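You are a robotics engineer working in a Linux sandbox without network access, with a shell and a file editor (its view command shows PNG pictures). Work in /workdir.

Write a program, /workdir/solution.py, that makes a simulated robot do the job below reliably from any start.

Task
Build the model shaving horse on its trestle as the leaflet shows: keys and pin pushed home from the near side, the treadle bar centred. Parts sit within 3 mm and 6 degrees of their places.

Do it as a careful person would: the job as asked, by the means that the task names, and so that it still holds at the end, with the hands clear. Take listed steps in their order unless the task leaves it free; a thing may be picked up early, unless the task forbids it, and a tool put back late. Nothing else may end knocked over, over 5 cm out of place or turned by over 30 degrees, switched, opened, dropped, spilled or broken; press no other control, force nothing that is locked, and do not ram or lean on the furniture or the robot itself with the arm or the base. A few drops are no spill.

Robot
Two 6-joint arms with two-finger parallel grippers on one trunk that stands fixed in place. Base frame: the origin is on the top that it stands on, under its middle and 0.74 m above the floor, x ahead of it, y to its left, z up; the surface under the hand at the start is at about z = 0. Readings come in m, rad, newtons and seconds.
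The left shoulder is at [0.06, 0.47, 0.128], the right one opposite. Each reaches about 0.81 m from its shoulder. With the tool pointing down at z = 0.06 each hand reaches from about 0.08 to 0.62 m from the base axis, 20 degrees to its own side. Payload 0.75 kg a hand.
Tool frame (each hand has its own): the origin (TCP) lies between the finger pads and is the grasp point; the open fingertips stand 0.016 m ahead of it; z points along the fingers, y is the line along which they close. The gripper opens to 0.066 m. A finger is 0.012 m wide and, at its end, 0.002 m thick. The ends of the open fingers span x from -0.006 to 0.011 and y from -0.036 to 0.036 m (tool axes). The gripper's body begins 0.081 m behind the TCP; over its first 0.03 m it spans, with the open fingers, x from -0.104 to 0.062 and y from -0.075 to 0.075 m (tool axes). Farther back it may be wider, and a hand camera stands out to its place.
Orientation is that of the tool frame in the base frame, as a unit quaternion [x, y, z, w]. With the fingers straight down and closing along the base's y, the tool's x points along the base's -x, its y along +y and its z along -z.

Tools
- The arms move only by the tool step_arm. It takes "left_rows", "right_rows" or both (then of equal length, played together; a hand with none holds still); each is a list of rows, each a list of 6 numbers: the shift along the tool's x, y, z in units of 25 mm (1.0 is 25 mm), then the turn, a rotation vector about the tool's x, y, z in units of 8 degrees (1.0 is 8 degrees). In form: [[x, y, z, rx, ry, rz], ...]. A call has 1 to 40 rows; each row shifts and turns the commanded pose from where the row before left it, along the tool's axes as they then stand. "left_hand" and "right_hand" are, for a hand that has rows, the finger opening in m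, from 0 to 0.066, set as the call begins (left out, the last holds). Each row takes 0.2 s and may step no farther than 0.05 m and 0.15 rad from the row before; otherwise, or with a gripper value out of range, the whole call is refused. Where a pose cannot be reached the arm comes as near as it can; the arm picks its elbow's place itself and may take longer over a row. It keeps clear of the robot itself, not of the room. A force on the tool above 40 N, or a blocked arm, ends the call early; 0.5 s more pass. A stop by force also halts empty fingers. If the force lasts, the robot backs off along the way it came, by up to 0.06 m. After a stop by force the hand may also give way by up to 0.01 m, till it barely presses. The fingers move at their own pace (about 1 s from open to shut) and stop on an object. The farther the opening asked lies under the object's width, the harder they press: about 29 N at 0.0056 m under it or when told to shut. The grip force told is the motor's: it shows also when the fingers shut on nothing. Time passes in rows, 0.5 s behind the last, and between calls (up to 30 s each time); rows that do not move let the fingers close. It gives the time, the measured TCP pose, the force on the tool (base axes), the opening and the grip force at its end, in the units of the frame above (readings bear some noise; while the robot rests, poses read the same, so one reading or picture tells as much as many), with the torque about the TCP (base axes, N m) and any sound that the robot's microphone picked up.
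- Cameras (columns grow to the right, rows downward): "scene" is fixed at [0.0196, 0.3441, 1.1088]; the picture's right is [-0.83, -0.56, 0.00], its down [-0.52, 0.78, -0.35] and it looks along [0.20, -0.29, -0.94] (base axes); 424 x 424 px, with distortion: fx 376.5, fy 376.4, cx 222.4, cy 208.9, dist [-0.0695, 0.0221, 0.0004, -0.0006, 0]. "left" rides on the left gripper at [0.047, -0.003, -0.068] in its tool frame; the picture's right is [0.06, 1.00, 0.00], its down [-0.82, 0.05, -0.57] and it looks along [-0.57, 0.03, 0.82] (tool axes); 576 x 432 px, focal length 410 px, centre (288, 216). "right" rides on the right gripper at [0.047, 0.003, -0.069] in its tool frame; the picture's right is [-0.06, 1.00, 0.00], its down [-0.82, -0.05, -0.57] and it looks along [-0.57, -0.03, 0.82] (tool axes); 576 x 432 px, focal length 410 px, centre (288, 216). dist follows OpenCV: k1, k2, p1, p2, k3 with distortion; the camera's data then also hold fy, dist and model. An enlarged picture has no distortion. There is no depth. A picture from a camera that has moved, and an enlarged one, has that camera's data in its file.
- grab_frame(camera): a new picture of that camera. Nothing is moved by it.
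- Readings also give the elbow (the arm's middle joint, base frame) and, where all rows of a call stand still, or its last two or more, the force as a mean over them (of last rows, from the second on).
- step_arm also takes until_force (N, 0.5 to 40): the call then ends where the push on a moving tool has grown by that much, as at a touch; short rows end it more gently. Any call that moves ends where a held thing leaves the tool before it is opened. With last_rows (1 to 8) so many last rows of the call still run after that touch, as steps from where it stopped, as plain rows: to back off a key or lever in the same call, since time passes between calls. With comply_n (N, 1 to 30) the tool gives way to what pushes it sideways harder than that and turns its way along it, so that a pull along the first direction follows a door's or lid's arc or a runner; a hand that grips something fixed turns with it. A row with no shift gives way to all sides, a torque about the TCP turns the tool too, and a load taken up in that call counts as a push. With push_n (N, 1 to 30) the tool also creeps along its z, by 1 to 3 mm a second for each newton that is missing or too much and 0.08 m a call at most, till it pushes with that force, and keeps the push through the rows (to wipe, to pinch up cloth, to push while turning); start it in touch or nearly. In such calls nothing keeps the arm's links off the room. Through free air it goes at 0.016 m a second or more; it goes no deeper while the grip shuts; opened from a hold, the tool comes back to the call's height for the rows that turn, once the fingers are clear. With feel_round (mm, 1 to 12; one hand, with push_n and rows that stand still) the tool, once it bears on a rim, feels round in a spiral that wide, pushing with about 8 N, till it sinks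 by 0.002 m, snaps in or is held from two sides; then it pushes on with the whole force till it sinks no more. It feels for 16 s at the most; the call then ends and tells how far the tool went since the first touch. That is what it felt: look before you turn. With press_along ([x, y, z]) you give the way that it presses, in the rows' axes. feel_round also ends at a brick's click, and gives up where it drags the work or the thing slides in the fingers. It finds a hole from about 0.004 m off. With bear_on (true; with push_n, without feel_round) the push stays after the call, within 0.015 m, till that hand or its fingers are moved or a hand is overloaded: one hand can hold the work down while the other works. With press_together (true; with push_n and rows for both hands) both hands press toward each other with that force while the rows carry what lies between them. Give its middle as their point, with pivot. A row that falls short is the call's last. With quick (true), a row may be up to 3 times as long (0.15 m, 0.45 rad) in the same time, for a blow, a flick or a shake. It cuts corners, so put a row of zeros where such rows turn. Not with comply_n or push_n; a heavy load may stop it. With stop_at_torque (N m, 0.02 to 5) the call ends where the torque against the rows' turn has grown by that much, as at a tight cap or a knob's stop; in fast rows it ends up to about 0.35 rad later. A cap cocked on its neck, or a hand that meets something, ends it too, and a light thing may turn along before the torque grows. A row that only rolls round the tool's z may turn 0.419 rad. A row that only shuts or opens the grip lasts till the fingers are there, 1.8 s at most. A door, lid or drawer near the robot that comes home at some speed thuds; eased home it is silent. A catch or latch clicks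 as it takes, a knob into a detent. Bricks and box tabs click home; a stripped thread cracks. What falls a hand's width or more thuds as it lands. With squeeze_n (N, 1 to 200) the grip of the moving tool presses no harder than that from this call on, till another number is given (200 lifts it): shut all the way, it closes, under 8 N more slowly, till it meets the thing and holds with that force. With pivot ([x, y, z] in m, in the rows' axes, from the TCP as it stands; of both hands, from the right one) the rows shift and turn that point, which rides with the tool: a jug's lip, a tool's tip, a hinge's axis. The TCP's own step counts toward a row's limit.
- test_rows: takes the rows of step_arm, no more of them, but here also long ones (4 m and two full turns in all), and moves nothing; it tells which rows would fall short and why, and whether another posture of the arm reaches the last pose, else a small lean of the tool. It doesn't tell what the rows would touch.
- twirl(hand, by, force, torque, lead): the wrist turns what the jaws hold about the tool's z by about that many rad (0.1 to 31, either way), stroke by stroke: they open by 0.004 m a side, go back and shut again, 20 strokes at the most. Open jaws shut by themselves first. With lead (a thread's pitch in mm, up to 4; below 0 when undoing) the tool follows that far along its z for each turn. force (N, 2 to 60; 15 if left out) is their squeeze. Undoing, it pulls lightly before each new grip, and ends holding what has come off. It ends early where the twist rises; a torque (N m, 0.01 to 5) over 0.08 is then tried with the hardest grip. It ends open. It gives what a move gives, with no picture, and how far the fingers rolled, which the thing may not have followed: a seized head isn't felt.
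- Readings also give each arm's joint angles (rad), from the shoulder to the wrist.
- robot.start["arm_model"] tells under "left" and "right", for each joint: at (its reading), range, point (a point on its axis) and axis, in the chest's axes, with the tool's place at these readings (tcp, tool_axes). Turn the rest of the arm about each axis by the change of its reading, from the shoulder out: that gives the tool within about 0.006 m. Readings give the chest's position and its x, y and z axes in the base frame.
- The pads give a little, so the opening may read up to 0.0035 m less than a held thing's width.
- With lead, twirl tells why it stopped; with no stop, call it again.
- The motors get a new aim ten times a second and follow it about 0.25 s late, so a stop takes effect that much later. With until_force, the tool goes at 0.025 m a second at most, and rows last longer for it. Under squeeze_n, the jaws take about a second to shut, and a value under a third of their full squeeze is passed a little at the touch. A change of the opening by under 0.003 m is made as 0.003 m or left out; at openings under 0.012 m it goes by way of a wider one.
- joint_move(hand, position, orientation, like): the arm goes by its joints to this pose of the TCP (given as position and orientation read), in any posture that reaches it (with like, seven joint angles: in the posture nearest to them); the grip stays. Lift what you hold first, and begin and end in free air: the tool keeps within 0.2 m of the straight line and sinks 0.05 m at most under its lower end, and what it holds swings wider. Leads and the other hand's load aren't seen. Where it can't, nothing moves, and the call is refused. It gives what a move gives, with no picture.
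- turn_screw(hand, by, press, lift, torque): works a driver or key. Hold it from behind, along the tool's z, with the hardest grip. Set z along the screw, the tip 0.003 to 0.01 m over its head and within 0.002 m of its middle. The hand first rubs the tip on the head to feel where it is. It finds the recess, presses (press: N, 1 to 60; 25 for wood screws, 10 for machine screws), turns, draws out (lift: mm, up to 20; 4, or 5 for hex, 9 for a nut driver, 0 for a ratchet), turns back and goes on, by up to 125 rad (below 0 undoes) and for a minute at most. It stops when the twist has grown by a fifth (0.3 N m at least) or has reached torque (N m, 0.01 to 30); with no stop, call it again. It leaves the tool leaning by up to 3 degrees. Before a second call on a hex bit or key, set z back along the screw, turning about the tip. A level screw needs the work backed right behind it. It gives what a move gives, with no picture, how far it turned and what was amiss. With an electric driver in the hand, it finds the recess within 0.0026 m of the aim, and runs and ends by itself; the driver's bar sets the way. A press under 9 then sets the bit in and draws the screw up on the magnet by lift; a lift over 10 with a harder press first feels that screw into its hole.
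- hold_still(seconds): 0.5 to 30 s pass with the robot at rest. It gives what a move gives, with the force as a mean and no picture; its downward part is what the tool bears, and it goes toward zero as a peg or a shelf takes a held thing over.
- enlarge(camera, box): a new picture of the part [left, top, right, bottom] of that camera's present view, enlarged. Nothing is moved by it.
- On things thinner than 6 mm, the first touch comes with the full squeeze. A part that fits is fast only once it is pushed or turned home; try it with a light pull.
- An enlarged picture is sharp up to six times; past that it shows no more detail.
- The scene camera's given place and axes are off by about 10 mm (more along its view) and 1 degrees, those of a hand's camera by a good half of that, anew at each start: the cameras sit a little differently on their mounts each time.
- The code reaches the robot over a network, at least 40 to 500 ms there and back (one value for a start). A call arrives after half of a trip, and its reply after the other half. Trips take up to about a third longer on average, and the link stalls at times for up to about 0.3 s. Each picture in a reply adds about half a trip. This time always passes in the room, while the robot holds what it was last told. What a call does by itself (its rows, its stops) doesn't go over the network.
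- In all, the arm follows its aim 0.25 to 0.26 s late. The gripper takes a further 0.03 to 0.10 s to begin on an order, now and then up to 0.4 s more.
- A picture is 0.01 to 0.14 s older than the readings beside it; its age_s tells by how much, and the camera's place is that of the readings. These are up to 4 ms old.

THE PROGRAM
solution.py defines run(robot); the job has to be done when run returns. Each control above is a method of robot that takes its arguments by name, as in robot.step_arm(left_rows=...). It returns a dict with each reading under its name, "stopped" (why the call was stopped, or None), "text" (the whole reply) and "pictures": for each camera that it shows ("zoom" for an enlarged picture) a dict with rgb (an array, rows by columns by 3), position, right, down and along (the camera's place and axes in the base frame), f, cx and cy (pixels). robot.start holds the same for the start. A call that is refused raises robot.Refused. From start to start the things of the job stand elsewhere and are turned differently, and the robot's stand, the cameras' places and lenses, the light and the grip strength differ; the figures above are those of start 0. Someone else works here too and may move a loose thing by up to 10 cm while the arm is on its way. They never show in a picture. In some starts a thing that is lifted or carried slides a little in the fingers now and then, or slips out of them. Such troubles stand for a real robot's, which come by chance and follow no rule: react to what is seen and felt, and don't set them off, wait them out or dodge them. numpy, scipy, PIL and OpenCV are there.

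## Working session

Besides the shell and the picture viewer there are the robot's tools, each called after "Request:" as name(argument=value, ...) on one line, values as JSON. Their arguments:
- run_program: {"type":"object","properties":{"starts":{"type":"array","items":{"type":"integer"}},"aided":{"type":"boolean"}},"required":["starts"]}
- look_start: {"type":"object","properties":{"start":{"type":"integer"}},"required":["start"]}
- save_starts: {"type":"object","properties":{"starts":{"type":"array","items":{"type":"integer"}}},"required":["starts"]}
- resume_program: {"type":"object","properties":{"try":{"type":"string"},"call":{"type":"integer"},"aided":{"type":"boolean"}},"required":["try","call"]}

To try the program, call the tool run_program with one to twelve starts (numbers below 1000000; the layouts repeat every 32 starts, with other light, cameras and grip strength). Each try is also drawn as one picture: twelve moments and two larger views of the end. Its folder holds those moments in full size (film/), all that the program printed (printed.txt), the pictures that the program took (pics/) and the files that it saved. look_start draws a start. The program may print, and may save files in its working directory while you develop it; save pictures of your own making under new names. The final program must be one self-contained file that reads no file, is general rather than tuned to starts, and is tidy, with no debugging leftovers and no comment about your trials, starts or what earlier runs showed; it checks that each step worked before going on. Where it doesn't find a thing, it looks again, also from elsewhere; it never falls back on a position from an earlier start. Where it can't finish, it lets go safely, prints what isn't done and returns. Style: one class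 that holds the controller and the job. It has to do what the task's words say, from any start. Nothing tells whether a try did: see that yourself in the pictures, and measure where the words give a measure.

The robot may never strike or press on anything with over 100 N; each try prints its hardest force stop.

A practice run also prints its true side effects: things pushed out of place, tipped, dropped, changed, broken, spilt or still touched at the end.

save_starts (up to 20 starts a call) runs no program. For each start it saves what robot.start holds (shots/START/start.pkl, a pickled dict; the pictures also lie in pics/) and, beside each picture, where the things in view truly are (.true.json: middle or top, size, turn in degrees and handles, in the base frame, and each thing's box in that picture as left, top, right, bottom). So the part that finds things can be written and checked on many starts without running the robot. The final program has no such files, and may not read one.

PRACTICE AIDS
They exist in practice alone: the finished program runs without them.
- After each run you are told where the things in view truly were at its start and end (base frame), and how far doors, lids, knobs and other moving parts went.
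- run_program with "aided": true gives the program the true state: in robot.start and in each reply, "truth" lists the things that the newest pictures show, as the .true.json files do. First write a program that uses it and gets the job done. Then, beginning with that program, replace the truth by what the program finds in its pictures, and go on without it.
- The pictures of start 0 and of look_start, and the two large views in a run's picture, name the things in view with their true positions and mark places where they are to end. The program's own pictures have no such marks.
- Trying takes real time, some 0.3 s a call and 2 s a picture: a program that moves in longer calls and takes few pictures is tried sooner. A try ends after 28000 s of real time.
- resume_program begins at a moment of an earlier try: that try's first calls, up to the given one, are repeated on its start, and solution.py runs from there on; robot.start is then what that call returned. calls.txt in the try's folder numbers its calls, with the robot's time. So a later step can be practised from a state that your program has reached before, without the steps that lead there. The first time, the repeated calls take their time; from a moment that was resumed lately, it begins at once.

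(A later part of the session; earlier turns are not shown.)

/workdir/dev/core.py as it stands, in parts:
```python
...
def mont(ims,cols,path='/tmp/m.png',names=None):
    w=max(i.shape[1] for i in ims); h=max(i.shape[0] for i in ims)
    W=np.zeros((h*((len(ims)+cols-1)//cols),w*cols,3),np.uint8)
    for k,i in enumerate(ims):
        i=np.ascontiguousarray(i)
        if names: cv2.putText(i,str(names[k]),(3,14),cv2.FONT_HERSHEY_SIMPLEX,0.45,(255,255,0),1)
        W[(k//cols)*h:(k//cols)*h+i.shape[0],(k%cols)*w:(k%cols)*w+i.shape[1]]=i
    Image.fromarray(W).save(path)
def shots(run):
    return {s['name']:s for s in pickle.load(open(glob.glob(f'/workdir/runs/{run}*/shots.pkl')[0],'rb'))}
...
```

```bash
cd /workdir; cat dev/core.py dev/ex2.py dev/mock.py dev/shape.py; ls runs; cat solution.py | head -60; cat /tmp/b.py
```

```text
import glob,pickle,json,sys,time
_src=''.join(open(f).read() for f in sorted(glob.glob('/workdir/src/*.py')))
exec(compile(_src,'solution_all','exec'))
open('/tmp/solution_all','w').write(_src)
np.set_printoptions(precision=4,suppress=True,linewidth=200)
from PIL import Image
def overlay(view,items,scale=1,pitch=2.5,crop=None):
    im=cv2.resize(view.rgb,None,fx=scale,fy=scale,interpolation=cv2.INTER_CUBIC) if scale!=1 else view.rgb.copy()
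    for i,(m,f) in enumerate(items):
        e=visible_edges(view,m,f,[x for j,x in enumerate(items) if j!=i],pitch=pitch)
        for p,w in zip(e.pixels,e.weight):
            q=np.round((p+0.5)*scale-0.5).astype(int)
            im[q[1],q[0]]=(0,255,255) if w==1 else (255,0,255)
            if scale>1: im[q[1]:q[1]+2,q[0]:q[0]+2]=im[q[1],q[0]]
    return im
def mont(ims,cols,path='/tmp/m.png',names=None):
    w=max(i.shape[1] for i in ims); h=max(i.shape[0] for i in ims)
    W=np.zeros((h*((len(ims)+cols-1)//cols),w*cols,3),np.uint8)
    for k,i in enumerate(ims):
        i=np.ascontiguousarray(i)
        if names: cv2.putText(i,str(names[k]),(3,14),cv2.FONT_HERSHEY_SIMPLEX,0.45,(255,255,0),1)
        W[(k//cols)*h:(k//cols)*h+i.shape[0],(k%cols)*w:(k%cols)*w+i.shape[1]]=i
    Image.fromarray(W).save(path)
def shots(run):
    return {s['name']:s for s in pickle.load(open(glob.glob(f'/workdir/runs/{run}*/shots.pkl')[0],'rb'))}
def plot(series,w=300,h=240,title='',line=False):
    """series: list of (x,y,colour)"""
    im=np.full((h,w,3),255,np.uint8)
    xs=np.concatenate([np.ravel(s[0]) for s in series]); ys=np.concatenate([np.ravel(s[1]) for s in series])
    x0,x1,y0,y1=xs.min(),xs.max()+1e-9,ys.min(),ys.max()+1e-9
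    f=lambda x,y:(int(40+(x-x0)/(x1-x0)*(w-50)),int(h-20-(y-y0)/(y1-y0)*(h-40)))
    if y0<0<y1: cv2.line(im,f(x0,0),f(x1,0),(200,200,200))
    if x0<0<x1: cv2.line(im,f(0,y0),f(0,y1),(200,200,200))
    for x,y,c in series:
        P=[f(a,b) for a,b in zip(x,y)]
        for p in P: cv2.circle(im,p,2,c,-1)
        if line:
            for p,q in zip(P,P[1:]): cv2.line(im,p,q,c)
    for t,p in ((f'{y1:.3g}',(0,24)),(f'{y0:.3g}',(0,h-20)),(f'{x0:.3g}',(35,h-5)),(f'{x1:.3g}',(w-45,h-5)),(title,(60,12))): cv2.putText(im,t,p,0,0.38,(0,0,0))
    return im
from core import *
class Spy:
    """logs every call"""
    def __init__(s,robot):
        s._r=robot; s.start=robot.start; s.Refused=robot.Refused; s.log=open('log.txt','w'); s.calls=[]; s.truth=robot.start.get('truth')
    def p(s,*a): print(*a,file=s.log); s.log.flush()
    def __getattr__(s,n):
        def f(**k):
            r=getattr(s._r,n)(**k)
            s.calls.append((n,k,{a:b for a,b in r.items() if a not in('pictures','truth')}))
            if r.get('truth'): s.truth=r['truth']
            if r.get('stopped'): s.p('STOP',len(s.calls),r['stopped'])
            if 'out of reach' in r.get('text','') or 'leant' in r.get('text',''): s.p('SHORT',len(s.calls),[l for l in r['text'].split('\n') if 'reach' in l or 'leant' in l])
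            return r
        return f
class Ex(HorseBuilder):
    def __init__(s,robot):
        super().__init__(Spy(robot)); s.p=s.robot.p; s.shots=[]; s.data=[]
        s.walls=np.array([0.72,0.61])
        tr=list(robot.start['truth'])
        if not any('lever' in t['name'] for t in tr):
            b=[t for t in tr if 'block' in t['name']][0]; c=place(flat_pose(*b['centre'][:2],b['yaw']*DEG),[0.06,0,0.105])
            tr.append(dict(name='lever',centre=list(c),size=[.026,.014,.195],yaw=b['yaw'],tilt=0,foot_top_z=[0.008,0.203]))
        for t in tr:
            sz=np.array(t['size'])*1000
            if 'trestle' in t['name']: m=TRESTLE
            elif t['tilt']>45: m=solid(prism(rectangle(sz[2],sz[1]),0,24,'x'),spacing=0.01)
            else: m=solid(prism(rectangle(sz[0],sz[1]),0,t['foot_top_z'][1]*1000,'x'),spacing=0.01)
            s.things.append(Record(name=t['name'],model=m,frame=flat_pose(*t['centre'][:2],t['yaw']*DEG),state='loose',truth=t))
    def shot(s,arm,name,point=None,radius=None):
        if point is None: r=s.robot.grab_frame(camera=arm.name)
        else:
            cam=s.tool(arm)@arm.mount; l=place(inverse(cam),point); c=l[:2]/l[2]*410.3+[288,216]; hh=max(36,radius/l[2]*410.3); hh=min(hh,215)
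            c=np.clip(c,[hh*4/3,hh],[576-hh*4/3,432-hh])
            r=s.robot.enlarge(camera=arm.name,box=[int(c[0]-hh*4/3),int(c[1]-hh),int(c[0]+hh*4/3),int(c[1]+hh)])
        s.shots.append(dict(name=name,cam=arm.name,pic=list(r['pictures'].values())[0],truth=r.get('truth'),q=[a.joints for a in s.arms],gap=[a.gap for a in s.arms]))
    def look(s,arm,point,heading,dip,dist,spread=8):
        Q,G=s.viewpoints(arm,point,heading+np.array([0,-1,1,-2,2])*spread*DEG,dip+np.array([0,5,10,20,30])*DEG,dist*np.array([1,1.25,0.8,1.5]),np.array([0,-40,40,-90,90,180])*DEG)
        if not len(Q): s.p('no view',arm.name,point,heading/DEG); return False
        c=abs(G[:,0]-heading)*2+abs(G[:,1]-dip)+abs(G[:,2]/dist-1)*0.5+abs(G[:,3])*0.05
        for k in np.argsort(c)[:3]:
            if s.travel(arm,Q[k],step=0.08): s.p('view',arm.name,G[k]); return True
        s.p('no path'); return False
    def save(s): pickle.dump(s.shots,open('shots.pkl','wb')); pickle.dump((s.robot.calls,s.data),open('calls.pkl','wb'))
from core import *
class Mock:
    class Refused(Exception): pass
    def __init__(s,n):
        s.start=pickle.load(open(f'/workdir/shots/{n}/start.pkl','rb'))
        th={}
        for c in ('scene','left','right'):
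            for t in json.load(open(f'/workdir/shots/{n}/pics/000_{c}.true.json'))['things']: th[t['name']+str(t['centre'])]=t
        s.start['truth']=list(th.values()); s.st={k:v for k,v in s.start.items() if k!='pictures'}
        s.T={h:pose(s.st[h+'_position'],Rotation.from_quat(s.st[h+'_orientation']).as_matrix()) for h in HANDS}; s.n=0; s.rows=0
    def step_arm(s,**k):
        s.n+=1
        for h in HANDS:
            rows=k.get(h+'_rows',[]); assert len(rows)<=40; s.rows+=len(rows)
            for r in rows:
                r=np.array(r); assert np.linalg.norm(r[:3])*.025<=0.05 and np.linalg.norm(r[3:])*8*DEG<=0.15
                s.T[h]=s.T[h]@pose(r[:3]*.025,turn(r[3:]*8*DEG))
            s.st[h+'_position']=list(s.T[h][:3,3]); s.st[h+'_orientation']=list(Rotation.from_matrix(s.T[h][:3,:3]).as_quat())
            if h+'_hand' in k: s.st[h+'_finger_gap']=k[h+'_hand']
        return dict(s.st,stopped=None,text='')
    def hold_still(s,seconds): return dict(s.st,stopped=None,text='')
    def grab_frame(s,camera): return dict(pictures={camera:s.start['pictures'][camera]})
    def enlarge(s,camera,box): return dict(pictures={'zoom':s.start['pictures'][camera]})
from core import *
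def rod(a,b,d,stuff,corners=12):
    a=np.array(a,float);b=np.array(b,float)
    return loft([(a[2],circle(d,a[0],a[1],corners)),(b[2],circle(d,b[0],b[1],corners))],stuff)
def multi(views,model,T,n=25,st=0.006,sr=2*DEG,reach=14,seed=0,others=(),pix=True):
    rng=np.random.default_rng(seed); best=None
    eye=views[0].frame[:3,3]
    for i in range(n):
        k=0.8 if i else 0
        T0=pose(eye+rng.normal(size=3)*st*k,turn(rng.normal(size=3)*sr*k))@shifted(T,-eye)
        r=fit(views[:1],[body(model,T0,freedom(eye,st,sr),freedom(place(T0,model.middle),0,sr))],others,reach)
        sc=r.hits[0,0]*r.shares[0]
        if best is None or sc>best[0]: best=(sc,r.frames[0])
    r=fit(views,[body(model,best[1],freedom(eye,st,sr),freedom(place(best[1],model.middle),0,sr))],others,6)
    return r.frames[0],r.shares[0]
def edge_rows(v,T,e):
    p,s,pull=edge_shifts(v,T,e); return s,np.c_[pull,np.cross(p-T[:3,3],pull)]
def shapefit(make,P,free,data,iters=4,prior=3.0):
    """data: list of [views,T]"""
    P=dict(P); P0=dict(P)
    for it in range(iters):
        m=make(P)
        E=np.concatenate([piece_edges(p) for p in m.pieces])
        cnt=np.maximum(1,np.linalg.norm(E[:,1]-E[:,0],axis=1)//m.spacing).astype(int)
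        sh=np.concatenate([(np.arange(n)+.5)/n for n in cnt])[:,None]
        D=[]
        for k in free:
            Q=dict(P);Q[k]+=0.01
            E2=np.repeat(np.concatenate([piece_edges(p) for p in make(Q).pieces]),cnt,0)
            D.append((E2[:,0]+sh*(E2[:,1]-E2[:,0])-m.points)/0.01)
        D=np.array(D)
        key={p.tobytes():i for i,p in enumerate(m.points)}
        n=len(free); N=n+6*len(data); H=np.zeros((N,N)); g=np.zeros(N)
        H[:n,:n]+=np.eye(n)/prior**2; g[:n]+=np.array([P0[k]-P[k] for k in free])/prior**2
        for j,d in enumerate(data):
            sl=np.r_[np.arange(n),n+6*j+np.arange(6)]
            H[sl[n:],sl[n:]]+=np.r_[[1/0.01**2]*3,[1/0.03**2]*3]
            for v in d[0]:
                e=visible_edges(v,m,d[1],pitch=2.5)
                if not len(e.local): continue
                spread=max(0.9,3*0.7**it)
                off,stg=edge_peaks(v,e,int(2*spread)+2)
                _,rows=edge_rows(v,d[1],e)
                idx=[key[p.tobytes()] for p in e.local]
                Js=np.einsum('knj,nj->nk',D[:,idx]@d[1][:3,:3].T,rows[:,:3])
                J=np.c_[Js,rows]
                L=stg*np.exp(-.5*(off/spread)**2); L*=e.weight[:,None]/(L.sum(1,keepdims=True)+.25)
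                H[np.ix_(sl,sl)]+=J.T@(J*L.sum(1)[:,None]); g[sl]+=J.T@np.sum(L*off,1)
        x=np.linalg.solve(H,g)*1.3
        for k,dx in zip(free,x): P[k]+=dx
        for j,d in enumerate(data): d[1]=nudged(d[1],x[n+6*j:n+6*j+6])
    sd=np.sqrt(np.diag(np.linalg.inv(H)))
    print('  '.join(f'{k}={P[k]:.2f}({s:.2f})' for k,s in zip(free,sd)))
    return P
def pnp(view,obj,px):
    K=np.array([[view.focal,0,view.centre[0]],[0,view.focal,view.centre[1]],[0,0,1]])
    ok,r,t=cv2.solvePnP(np.array(obj,float)*MM,np.array(px,float),K,None,flags=cv2.SOLVEPNP_SQPNP)
    return view.frame@pose(t.ravel(),turn(r.ravel()))
003_start1
004_start9
005_start9
006_start9
007_start9
008_start9
009_start12
009_start3
009_start9
010_start12
010_start3
011_start12
011_start3
012_start3
013_start3
013_start9
014_start3
014_start9
015_start9
016_start9
import sys; sys.path.insert(0,'/workdir/dev')
from ex2 import *
def run(robot):
    e=Ex(robot); L,R=e.arms
    def rec(kind,a,q): e.data.append((kind,a.name,q,np.array(e.robot.calls[-1][2][a.name+'_joint angles'])[JOINT_SLOTS],a.joints,joints_for(a.drawn,a.command),len(e.robot.calls)))
    try:
        for a in e.arms: e.renew_command(a)
        park=[joints_for(a.chain,pose([0.33,-a.side*0.36,0.33],hand_axes(a.side*20*DEG))) for a in e.arms]
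        for a,q in zip(e.arms,park): e.p(e.travel(a,q))
        a=L
        q=joints_for(a.chain,pose([0.33,0.13,0.22],hand_axes(0,0.0)))
        e.travel(a,q)
        def rows(kind,R,**k):
            for r in R: a.command=a.command@pose(np.array(r)*MM)
            e.take_readings(e.robot.step_arm(left_rows=[list(np.array(r)/25)+[0,0,0] for r in R],**k),False); rec(kind,a,q)
        for i in range(12): rows('zero',[[0,0,0]])
        for i in range(8): rows('zero5',[[0,0,0]]*5)
        for i in range(20): rows('down',[[0,0,0.3]])
        for i in range(20): rows('x',[[0.3,0,0]])
        for i in range(15): rows('x+still',[[0.3,0,0]]+[[0,0,0]]*4)
        for i in range(15): rows('xfine',[[0.05,0,0]]*6)
        for i in range(15): rows('xuntil',[[0.3,0,0]],until_force=30)
    finally: e.save()
import json,numpy as np
for n in range(32):
    th={}
    for c in ('scene','left','right'):
        for t in json.load(open(f'/workdir/shots/{n}/pics/000_{c}.true.json'))['things']:
            if 'size' in t: th[t['name']+str(t['centre'])]=t
    o=[]
    for t in sorted(th.values(),key=lambda t:t['name'].split()[-1]):
        nm=t['name'].split()[-1][:4]
        if nm in('leaf',): continue
        c=t['centre']; o.append(f"{nm}({c[0]*100:.0f},{c[1]*100:.0f},{c[2]*1000:.0f}|{t['yaw']:.0f}"+(f"/{t['tilt']}" if t['tilt'] and nm not in('pin','bar') and not(nm=='key' and t['tilt']==5) else '')+")")
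    print(n,' '.join(o))
```

View /workdir/start0/pics/000_scene.png

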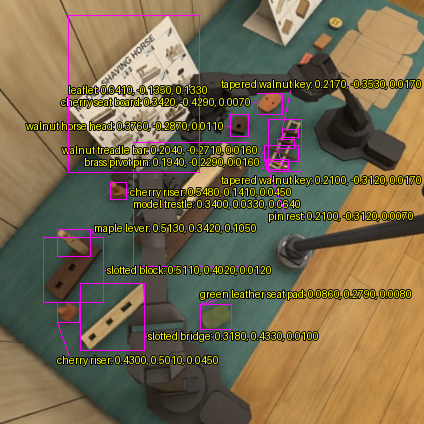

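```bash
cd /workdir; timeout 60 python3 /tmp/b.py; cat shots/0/pics/000_scene.true.json | head -c 1500
```

```text
0 bar(20,-27,16|-81) bloc(51,40,12|-88) boar(34,-43,7|-8) brid(32,43,10|-103) head(38,-29,11|-72) key(21,-31,17|-81) key(22,-35,17|-81) key(46,-32,5|96) leve(51,34,105|-88) pad(9,28,8|148) pin(19,-23,16|-81) rest(21,-31,7|-81) rise(43,50,45|5) rise(55,14,45|131) tres(34,3,64|-94)
1 bar(34,-26,16|-92) bloc(38,41,12|-84) boar(45,-39,7|-177) brid(28,46,10|-90) head(46,-24,11|-1) key(23,-29,5|68) key(44,-47,5|116) leve(39,35,105|-84) pad(10,29,8|-31) pin(34,-22,16|-92) rest(34,-30,7|-92) rise(58,32,45|92) rise(62,40,45|83) tres(35,3,64|-94)
2 bar(35,-26,16|-89) bloc(47,38,12|-81) boar(44,-34,7|100) brid(28,38,10|-62) head(46,-23,11|-105) key(44,-42,5|-27) key(27,-42,5|145) leve(48,32,105|-81) pad(18,11,8|-140) pin(34,-22,16|-89) rest(35,-30,7|-89) rise(55,15,45|-36) rise(40,31,45|166) tres(37,4,64|-90)
3 bar(35,-28,16|-91) bloc(45,37,12|-90) boar(45,-37,7|-137) brid(36,38,10|-96) head(47,-24,11|19) key(35,-32,17|-91) key(19,-35,5|54) key(46,-50,5|89) pad(23,32,8|-16) pin(35,-24,16|-91) rest(35,-32,7|-91) rise(47,13,45|76) rise(62,49,45|-120) tres(34,2,64|-84)
4 bar(33,-26,16|-90) bloc(55,26,12|-58) boar(47,-29,7|-89) brid(40,37,10|-74) head(19,-8,11|-129) key(39,-31,5|-14) key(43,-39,5|29) key(18,-39,5|32) leve(58,21,105|-58) pad(20,37,8|59) pin(33,-22,16|-90) rest(33,-30,7|-90) rise(65,32,15|-148/90) rise(62,45,45|14) tres(35,2,64|-99)
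5 bar(28,-31,16|-90) bloc(36,36,12|-93) boar(42,-44,7|23) brid(29,33,10|-90) head(16,-21,11|74) key(13,-30,5|113) key(41,-31,5|78) key(21,-42,5|177) leve(36,30,105|-93) pad(7,19,8|-84) pin(28,-27,16|-90) rest(28,-36,7|-90) rise(55,6,45|-26) rise(50,25,45|174) tres(32,-2,64|-90)
6 bar(33,-27,16|-86) bloc(44,38,12|-93) boar(48,-42,7|-12) brid(28,44,10|-53) head(26,-16,11|-164) key(16,-31,5|90) key(44,-23,5|-22) key(40,-44,5|-126) leve(43,32,105|-93) pad(15,16,8|162) pin(32,-23,16|-86) rest(33,-31,7|-86) rise(64,34,45|-1) rise(25,14,45|-135) tres(40,4,64|-90)
7 bar(24,-26,16|-78) bloc(56,32,12|-101) boar(42,-27,7|25) brid(32,41,10|-97) head(46,-45,11|-105) key(25,-30,17|-78) key(37,-42,5|116) key(21,-44,5|57) leve(54,27,105|-101) pad(19,13,8|37) pin(23,-22,16|-78) rest(25,-30,7|-78) rise(44,45,45|-46) rise(49,1,45|-74) tres(34,3,64|-90)
8 bar(29,-26,16|-92) bloc(51,31,12|-100) boar(39,-33,7|-101) brid(36,40,10|-82) head(13,3,11|163) key(29,-35,17|-92) key(36,-43,5|-138) leve(50,25,105|-100) pad(16,33,8|-156) pin(29,-22,16|-92) rest(29,-31,7|-92) rise(43,19,45|172) rise(55,45,45|-40) tres(32,4,64|-90)
9 bar(36,-29,16|-92) bloc(44,36,12|-81) boar(48,-32,7|168) brid(31,42,10|-94) head(51,11,11|147) key(22,-32,5|-149) key(39,-43,5|-164) key(24,-40,5|56) leve(45,30,105|-81) pad(15,30,8|5) pin(36,-25,16|-92) rest(36,-34,7|-92) rise(63,43,45|-128) rise(54,45,45|-151) tres(33,2,64|-81)
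10 bar(34,-28,16|-93) bloc(45,41,12|-96) boar(44,-39,7|88) brid(31,39,10|-81) head(46,-27,11|126) key(14,-30,5|134) leve(45,35,105|-96) pad(18,37,8|12) pin(34,-23,16|-93) rest(34,-32,7|-93) rise(66,36,45|-21) rise(51,27,45|-62) tres(36,4,64|-92)
11 bar(37,-25,16|-100) bloc(53,38,12|-70) boar(57,-43,7|175) brid(19,34,10|80) head(21,-37,11|131) key(36,-29,17|-100) key(23,-27,5|-174) key(31,-43,5|-46) leve(55,32,105|-70) pad(27,13,8|-126) pin(37,-20,16|-100) rest(36,-29,7|-100) rise(42,42,45|96) rise(58,19,45|-141) tres(40,5,64|-89)
12 bar(36,-26,16|-86) bloc(44,37,12|-105) boar(48,-43,7|2) brid(31,37,10|-91) head(21,-9,11|89) key(27,-32,5|116) key(36,-34,17|-86) key(14,-36,5|70) leve(43,31,105|-105) pad(14,29,8|134) pin(35,-22,16|-86) rest(36,-30,7|-86) rise(48,16,45|62) rise(66,32,45|99) tres(36,3,64|-90)
13 bar(29,-34,16|-89) bloc(38,37,12|-95) boar(14,-31,7|-163) brid(25,39,10|-78) head(15,-17,11|-171) key(39,-26,5|-45) key(29,-42,17|-89) key(40,-35,5|-160) leve(38,31,105|-95) pad(9,26,8|78) pin(28,-30,16|-89) rest(29,-38,7|-89) rise(13,7,45|-137) rise(52,18,45|-129) tres(34,-1,64|-95)
14 bar(36,-30,16|-87) bloc(56,26,12|-93) boar(45,-41,7|-81) brid(27,41,10|-152) head(20,-18,11|142) key(36,-34,17|-87) key(22,-42,5|-157) leve(56,20,105|-93) pad(17,-3,8|-84) pin(36,-26,16|-87) rest(36,-34,7|-87) rise(30,26,45|73) rise(45,48,45|-157) tres(39,-1,64|-87)
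15 bar(36,-27,16|-91) bloc(46,37,12|-92) boar(26,-50,7|105) brid(24,37,10|-90) head(47,-3,11|-174) key(47,-20,5|-86) key(36,-35,17|-91) leve(45,31,105|-92) pad(55,17,8|-83) pin(36,-22,16|-91) rest(36,-31,7|-91) rise(61,40,45|-28) rise(38,28,45|39) tres(34,3,64|-89)
16 bar(22,-26,16|-87) bloc(31,34,12|-82) boar(21,-51,7|7) brid(49,15,10|-89) head(31,-35,11|-76) key(8,-26,5|-9) key(22,-34,17|-87) key(34,-44,5|-150) leve(32,28,105|-82) pad(9,17,8|-115) pin(21,-22,16|-87) rest(22,-30,7|-87) rise(45,33,45|35) rise(21,41,45|65) tres(24,2,64|-89)
17 bar(29,-33,16|-88) bloc(35,32,12|-81) boar(42,-48,7|-48) brid(36,48,10|9) head(12,-26,11|141) key(30,-37,17|-88) key(22,-49,5|-60) key(26,-55,5|-132) leve(36,26,105|-81) pad(10,24,8|-120) pin(29,-29,16|-88) rest(30,-37,7|-88) rise(51,17,45|72) rise(47,25,45|-107) tres(36,-3,64|-100)
18 bar(35,-25,16|-91) bloc(56,35,12|-108) boar(14,-30,7|137) brid(33,39,10|-158) head(46,-35,11|33) key(35,-29,17|-91) key(38,-37,15|75/16) key(28,-47,5|-122) leve(54,29,105|-108) pad(23,12,8|39) pin(35,-20,16|-91) rest(35,-29,7|-91) rise(44,57,45|-108) rise(17,21,45|141) tres(37,4,64|-88)
19 bar(33,-26,16|-90) bloc(52,37,12|-87) boar(44,-34,7|-84) brid(14,8,10|-178) head(16,-32,11|125) key(33,-30,17|-90) key(42,-41,5|-73) key(24,-40,5|-13) leve(52,31,105|-87) pad(18,28,8|-77) pin(33,-22,16|-90) rest(33,-30,7|-90) rise(57,16,45|80) rise(64,41,15|-35/90) tres(41,5,64|-95)
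20 bar(19,-31,16|-54) bloc(42,35,12|-91) boar(43,-39,7|-1) brid(27,41,10|91) head(42,-53,11|-158) key(22,-35,17|-54) key(42,-30,5|-97) key(33,-46,5|43) leve(41,29,105|-91) pad(51,10,8|4) pin(16,-28,16|-54) rest(22,-35,7|-54) rise(40,-1,45|-116) rise(12,18,45|-14) tres(28,-3,64|-91)
21 bar(33,-31,16|-90) bloc(46,34,12|-87) boar(43,-56,7|177) brid(29,45,10|-155) head(14,-34,11|-107) key(33,-36,17|-90) key(45,-45,5|-139) key(23,-49,5|-27) leve(46,28,105|-87) pad(17,7,8|85) pin(33,-27,16|-90) rest(33,-36,7|-90) rise(18,25,45|86) rise(59,22,45|-4) tres(36,-2,64|-100)
22 bar(26,-28,16|-90) bloc(46,42,12|-84) boar(45,-25,7|-179) brid(34,36,10|-85) head(22,-3,11|145) key(26,-32,17|-90) key(26,-37,17|-90) key(38,-41,5|-76) leve(46,36,105|-84) pad(10,13,8|112) pin(26,-24,16|-90) rest(26,-32,7|-90) rise(61,20,45|86) rise(22,25,45|-79) tres(36,2,64|-88)
23 bar(37,-30,16|-102) bloc(46,36,12|-86) boar(57,-45,7|26) brid(33,40,10|-96) head(24,0,11|-88) key(36,-34,17|-102) key(35,-39,17|-102) key(18,-35,5|-28) leve(46,30,105|-86) pad(18,20,8|-16) pin(37,-26,16|-102) rest(36,-34,7|-102) rise(61,39,45|63) rise(40,36,45|5) tres(39,2,64|-86)
24 bar(21,-24,16|-75) bloc(34,40,12|-90) boar(8,-25,7|21) brid(54,36,10|-98) head(36,-33,11|-139) key(22,-28,17|-75) key(23,-32,5|19) leve(34,34,105|-90) pad(15,10,8|-42) pin(20,-20,16|-75) rest(22,-28,7|-75) rise(12,34,45|-35) rise(49,9,45|-101) tres(29,5,64|-93)
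25 bar(23,-26,16|-90) bloc(35,36,12|-101) boar(2,-32,7|82) brid(23,42,10|-86) head(8,-11,11|104) key(30,-31,5|-46) key(40,-34,5|135) key(34,-42,5|-148) leve(34,30,105|-101) pad(9,30,8|72) pin(23,-22,16|-90) rest(23,-30,7|-90) rise(27,35,25|1/67) rise(10,5,45|141) tres(29,3,64|105)
26 bar(30,-30,16|-93) bloc(39,37,12|-90) boar(29,-53,7|-132) brid(22,36,10|-98) head(13,-13,11|-20) key(38,-29,5|160) key(43,-37,5|84) key(41,-43,5|-56) leve(39,31,105|-90) pad(19,-2,8|-8) pin(29,-26,16|-93) rest(29,-35,7|-93) rise(55,36,45|154) rise(14,14,45|164) tres(36,-1,64|81)
27 bar(28,-26,16|-90) bloc(41,41,12|-101) boar(45,-37,7|163) brid(29,36,10|-96) head(39,-48,11|-104) key(13,-29,5|155) key(36,-39,5|-114) key(27,-38,17|53/8) leve(40,35,105|-101) pad(6,22,8|-114) pin(28,-22,16|-90) rest(28,-30,7|-90) rise(60,18,45|-4) rise(11,11,45|23) tres(30,2,64|-87)
28 bar(27,-31,16|-90) bloc(34,35,12|-118) boar(41,-34,7|32) brid(9,21,10|-84) head(44,-21,11|-68) key(27,-35,17|-90) key(27,-40,17|-90) key(39,-51,5|-13) leve(32,29,105|-118) pad(16,-2,8|-144) pin(26,-27,16|-90) rest(27,-35,7|-90) rise(60,12,45|11) rise(50,42,45|-2) tres(32,-3,64|-89)
29 bar(33,-26,16|-90) boar(47,-38,7|52) brid(31,39,10|-110) cart(32,-66,10|-86) head(45,-26,11|115) key(16,-29,5|5) key(36,-34,15|109/18) key(25,-32,5|152) leve(45,31,105|-90) pad(14,8,8|54) pin(33,-22,16|-90) rest(33,-30,7|-90) rise(15,36,45|90) rise(54,44,45|-16) tres(33,3,64|-96)
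30 bar(28,-31,16|-90) bloc(38,37,12|-83) boar(45,-52,7|148) brid(27,36,10|-97) head(4,-11,11|74) key(39,-34,5|-18) key(22,-38,5|13) key(29,-50,5|-128) leve(38,31,105|-83) pad(13,18,8|-169) pin(28,-27,16|-90) rest(28,-36,7|-90) rise(46,19,45|-161) rise(53,22,45|-60) tres(31,-3,64|-88)
31 bar(20,-15,16|-88) bloc(43,36,12|-83) boar(44,-36,7|-89) brid(33,41,10|-82) head(40,-26,11|-159) key(20,-19,17|-88) key(45,-47,5|61) leve(44,30,105|-83) pad(26,4,8|8) pin(20,-11,16|-88) rest(20,-19,7|-88) rise(22,33,45|49) rise(57,27,45|39) tres(42,4,64|79)
{"time_s": 0.0, "things": [{"name": "model trestle", "centre": [0.34, 0.033, 0.064], "size": [0.41, 0.13, 0.128], "yaw": -94.0, "tilt": 0, "foot_top_z": [0.0, 0.128], "box": [133, 142, 249, 266]}, {"name": "cherry riser", "centre": [0.43, 0.501, 0.045], "size": [0.03, 0.042, 0.09], "yaw": 5.0, "tilt": 0, "foot_top_z": [0.0, 0.09], "box": [57, 302, 79, 322]}, {"name": "cherry riser", "centre": [0.548, 0.141, 0.045], "size": [0.03, 0.042, 0.09], "yaw": 131.0, "tilt": 0, "foot_top_z": [0.0, 0.09], "box": [110, 182, 126, 199]}, {"name": "slotted bridge", "centre": [0.318, 0.433, 0.01], "size": [0.22, 0.044, 0.02], "yaw": -103.0, "tilt": 0, "foot_top_z": [0.0, 0.02], "box": [80, 283, 144, 350]}, {"name": "maple lever", "centre": [0.513, 0.342, 0.105], "size": [0.026, 0.014, 0.195], "yaw": -88.0, "tilt": 0, "foot_top_z": [0.008, 0.203], "box": [57, 229, 90, 256]}, {"name": "walnut horse head", "centre": [0.376, -0.287, 0.011], "size": [0.066, 0.048, 0.022], "yaw": -72.0, "tilt": 0, "foot_top_z": [0.0, 0.022], "box": [230, 114, 248, 136]}, {"name": "brass pivot pin", "centre": [0.194, -0.229, 0.016], "size": [0.014, 0.014, 0.073], "yaw": -81.0, "tilt": 90, "foot_top_z": [0.009, 0.023], "box": [266, 159, 288, 169]}, {"name": "walnut treadle bar",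 "centre": [0.204, -0.271, 0.016], "size": [0.009, 0.009, 0.12], "yaw": -81.0, "tilt": 90, "foot_top_z": [0.012, 0.021], "box": [264, 145, 298, 161]}, {"name": "tapered walnut key", "centre": [0.21, -0.312, 0.017], "size": [0.008, 0.056, 0.01
```

```bash
cd /workdir/dev; cat > /tmp/v.py <<'E'
import sys; sys.path.insert(0,'/workdir/dev')
from core import *
ims=[]
for n in (0,4,18,25,31,7):
    s=pickle.load(open(f'/workdir/shots/{n}/start.pkl','rb'))
    for c in ('scene','left','right'):
        ims.append(cv2.resize(np.asarray(s['pictures'][c]['rgb']),None,fx=0.66,fy=0.66,interpolation=cv2.INTER_AREA))
mont(ims,6)
E
timeout 100 python3 /tmp/v.py
```

```text
(no output)
```

View /tmp/m.png

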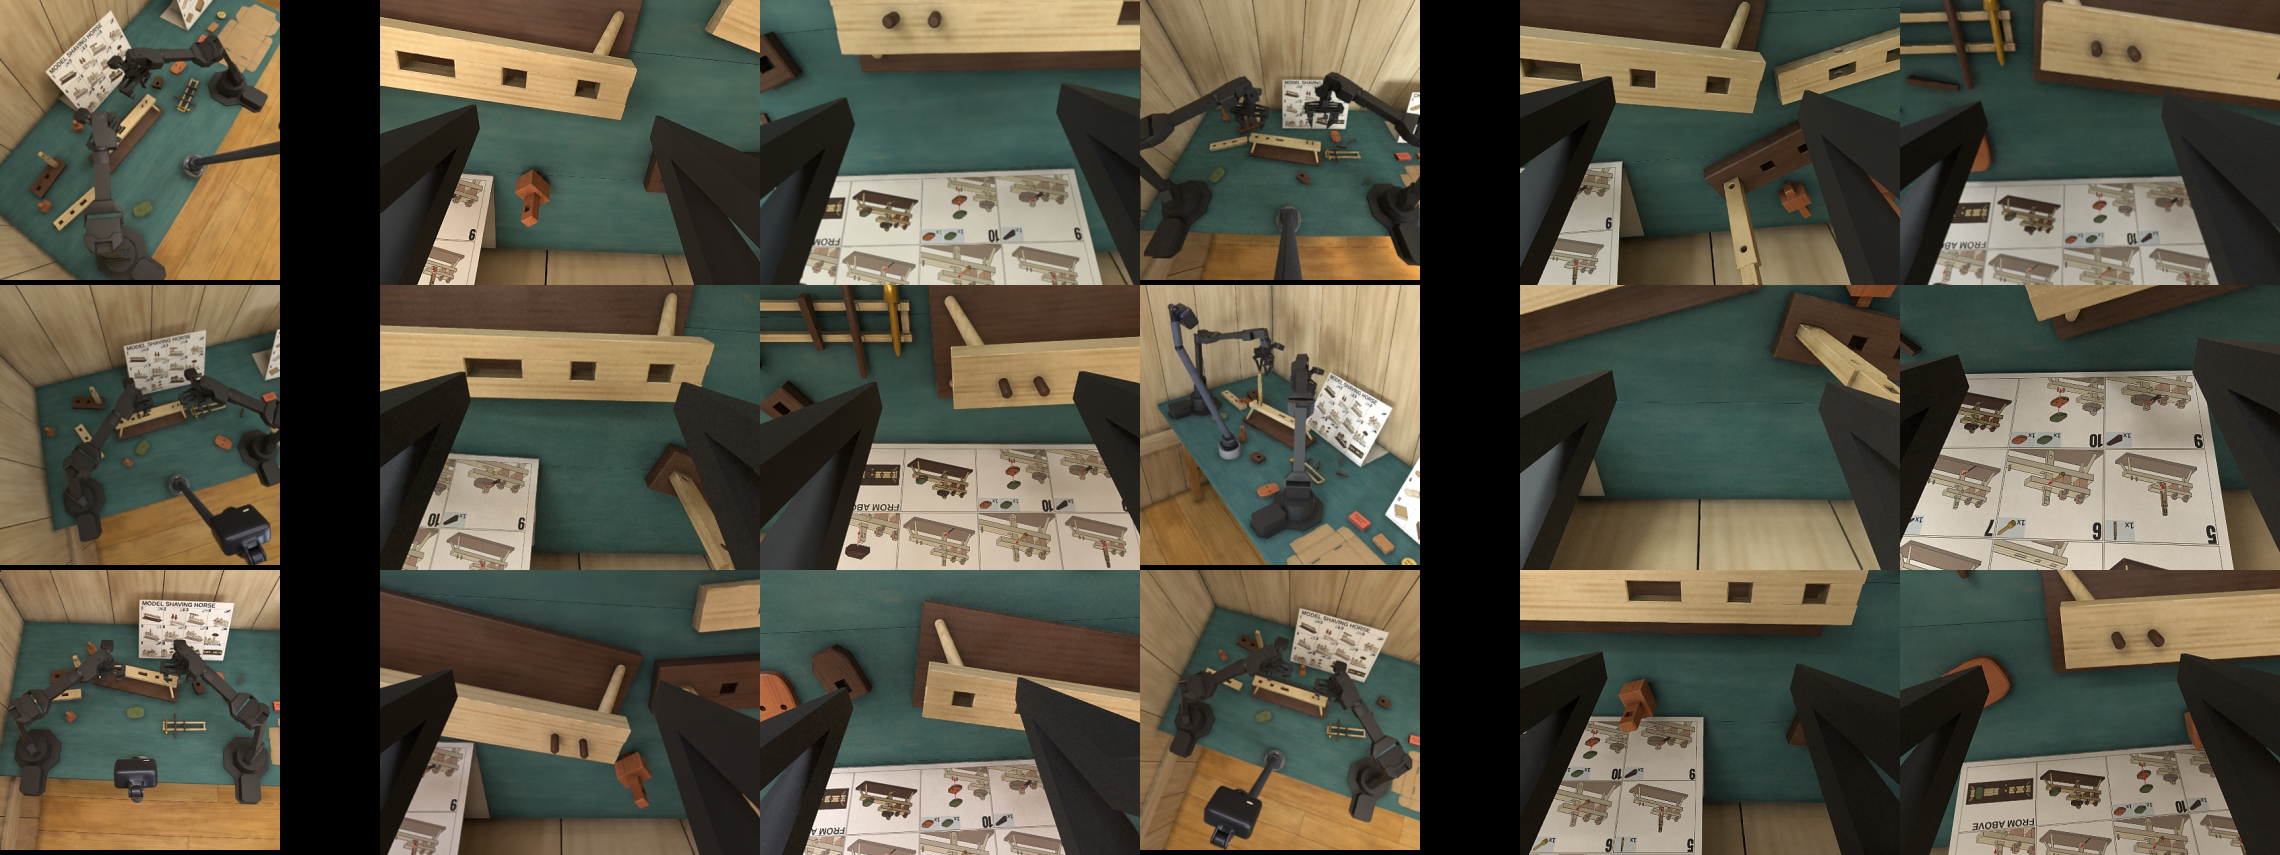

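```bash
cd /workdir; cat > /tmp/v.py <<'E'
import sys; sys.path.insert(0,'/workdir/dev')
from core import *
S=shots('010_start3')
for k in list(S)[:4]:
    p=S[k]['pic']; print(k,p['rgb'].shape,p['f'],p['cx'],p['cy'],p['position'],p['along'],list(p))
fs=[]
for n in range(32):
    s=pickle.load(open(f'/workdir/shots/{n}/start.pkl','rb'))
    fs.append([s['pictures'][c]['f'] for c in ('left','right')]+[s['pictures']['left'].get('dist') is not None])
print(np.array(fs).min(0),np.array(fs).max(0))
print(s.keys()); print(s['text'][:600])
E
timeout 100 python3 /tmp/v.py
```

```text
[410.3 410.3   0. ] [410.3 410.3   0. ]
dict_keys(['stopped', 'text', 'clock', 'left_position', 'left_orientation', 'left_force', 'left_torque', 'left_finger_gap', 'left_grip_force', 'left_joint angles', 'left_elbow', 'right_position', 'right_orientation', 'right_force', 'right_torque', 'right_finger_gap', 'right_grip_force', 'right_joint angles', 'right_elbow', 'chest position', 'chest axes', 'pictures', 'arm_model'])
clock: 0.0
left_position: [0.3211, 0.1506, 0.2431]
left_orientation: [0.0, 1.0, 0.005, -0.004]
left_force: [-1.0, -0.2, -0.5]
left_torque: [-0.01, -0.04, -0.02]
left_finger_gap: 0.066
left_grip_force: 0.1
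left_joint angles: [0.885, 0.195, 0.0, 1.267, 0.0, 1.691, 0.883]
left_elbow: [0.1341, 0.3799, 0.4108]
right_position: [0.3307, -0.127, 0.2426]
right_orientation: [-0.001, 1.0, -0.005, -0.003]
right_force: [-0.2, -0.6, -0.5]
right_torque: [-0.02, 0.0, -0.01]
right_finger_gap: 0.066
right_grip_force: 0.0
right_joint angles: [0.902, 0.29, 0.0, 1.136, 0.0, 1.73, 0.901]
right_elbow: [0.1488, -0.35
```

```bash
cd /workdir; cat > /tmp/v.py <<'E'
import sys; sys.path.insert(0,'/workdir/dev')
from core import *
for r in ('011_start3','012_start3'):
  S=shots(r)
  for k in list(S)[:4]:
    p=S[k]['pic']; print(k,p['rgb'].shape,p['f'],p['cx'],p['cy'],p['position'],p['along'],list(p))
E
timeout 100 python3 /tmp/v.py; ls -la runs/012_start3 | head -20; du -sh runs; df -h /workdir | tail -1
```

```text
leaf (432, 576, 3) 410.3 288.0 216.0 [ 0.3062 -0.1417  0.361 ] [ 0.8712 -0.0096 -0.4908] ['position', 'right', 'down', 'along', 'f', 'cx', 'cy', 'age_s', 'rgb']
leaf00 (432, 576, 3) 1969.3 998.4 700.8 [ 0.3063 -0.1415  0.361 ] [ 0.8715 -0.009  -0.4903] ['position', 'right', 'down', 'along', 'f', 'cx', 'cy', 'age_s', 'rgb']
leaf01 (432, 576, 3) 1969.3 998.4 316.8 [ 0.3063 -0.1415  0.361 ] [ 0.8715 -0.0089 -0.4902] ['position', 'right', 'down', 'along', 'f', 'cx', 'cy', 'age_s', 'rgb']
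leaf02 (432, 576, 3) 1969.3 998.4 -67.2 [ 0.3063 -0.1414  0.3611] [ 0.8716 -0.0087 -0.4901] ['position', 'right', 'down', 'along', 'f', 'cx', 'cy', 'age_s', 'rgb']
total 912
drwxr-xr-x  4 agent agent   4096 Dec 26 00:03 .
drwxr-xr-x 22 agent agent   4096 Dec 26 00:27 ..
-rw-r--r--  1 agent agent  21870 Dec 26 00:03 calls.pkl
-rw-r--r--  1 agent agent    179 Jan  1  1970 calls.txt
drwxr-xr-x  2 agent agent   4096 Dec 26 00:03 film
-rw-r--r--  1 agent agent 873521 Jan  1  1970 film.png
-rw-r--r--  1 agent agent   3994 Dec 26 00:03 log.txt
drwxr-xr-x  2 agent agent   4096 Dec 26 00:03 pics
-rw-r--r--  1 agent agent      0 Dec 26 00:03 printed.txt
-rw-r--r--  1 agent agent      5 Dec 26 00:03 shots.pkl
-rw-r--r--  1 agent agent   1456 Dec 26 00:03 solution.py
653M	runs
/dev/vda        252G  2.5G   79G   4% /
```

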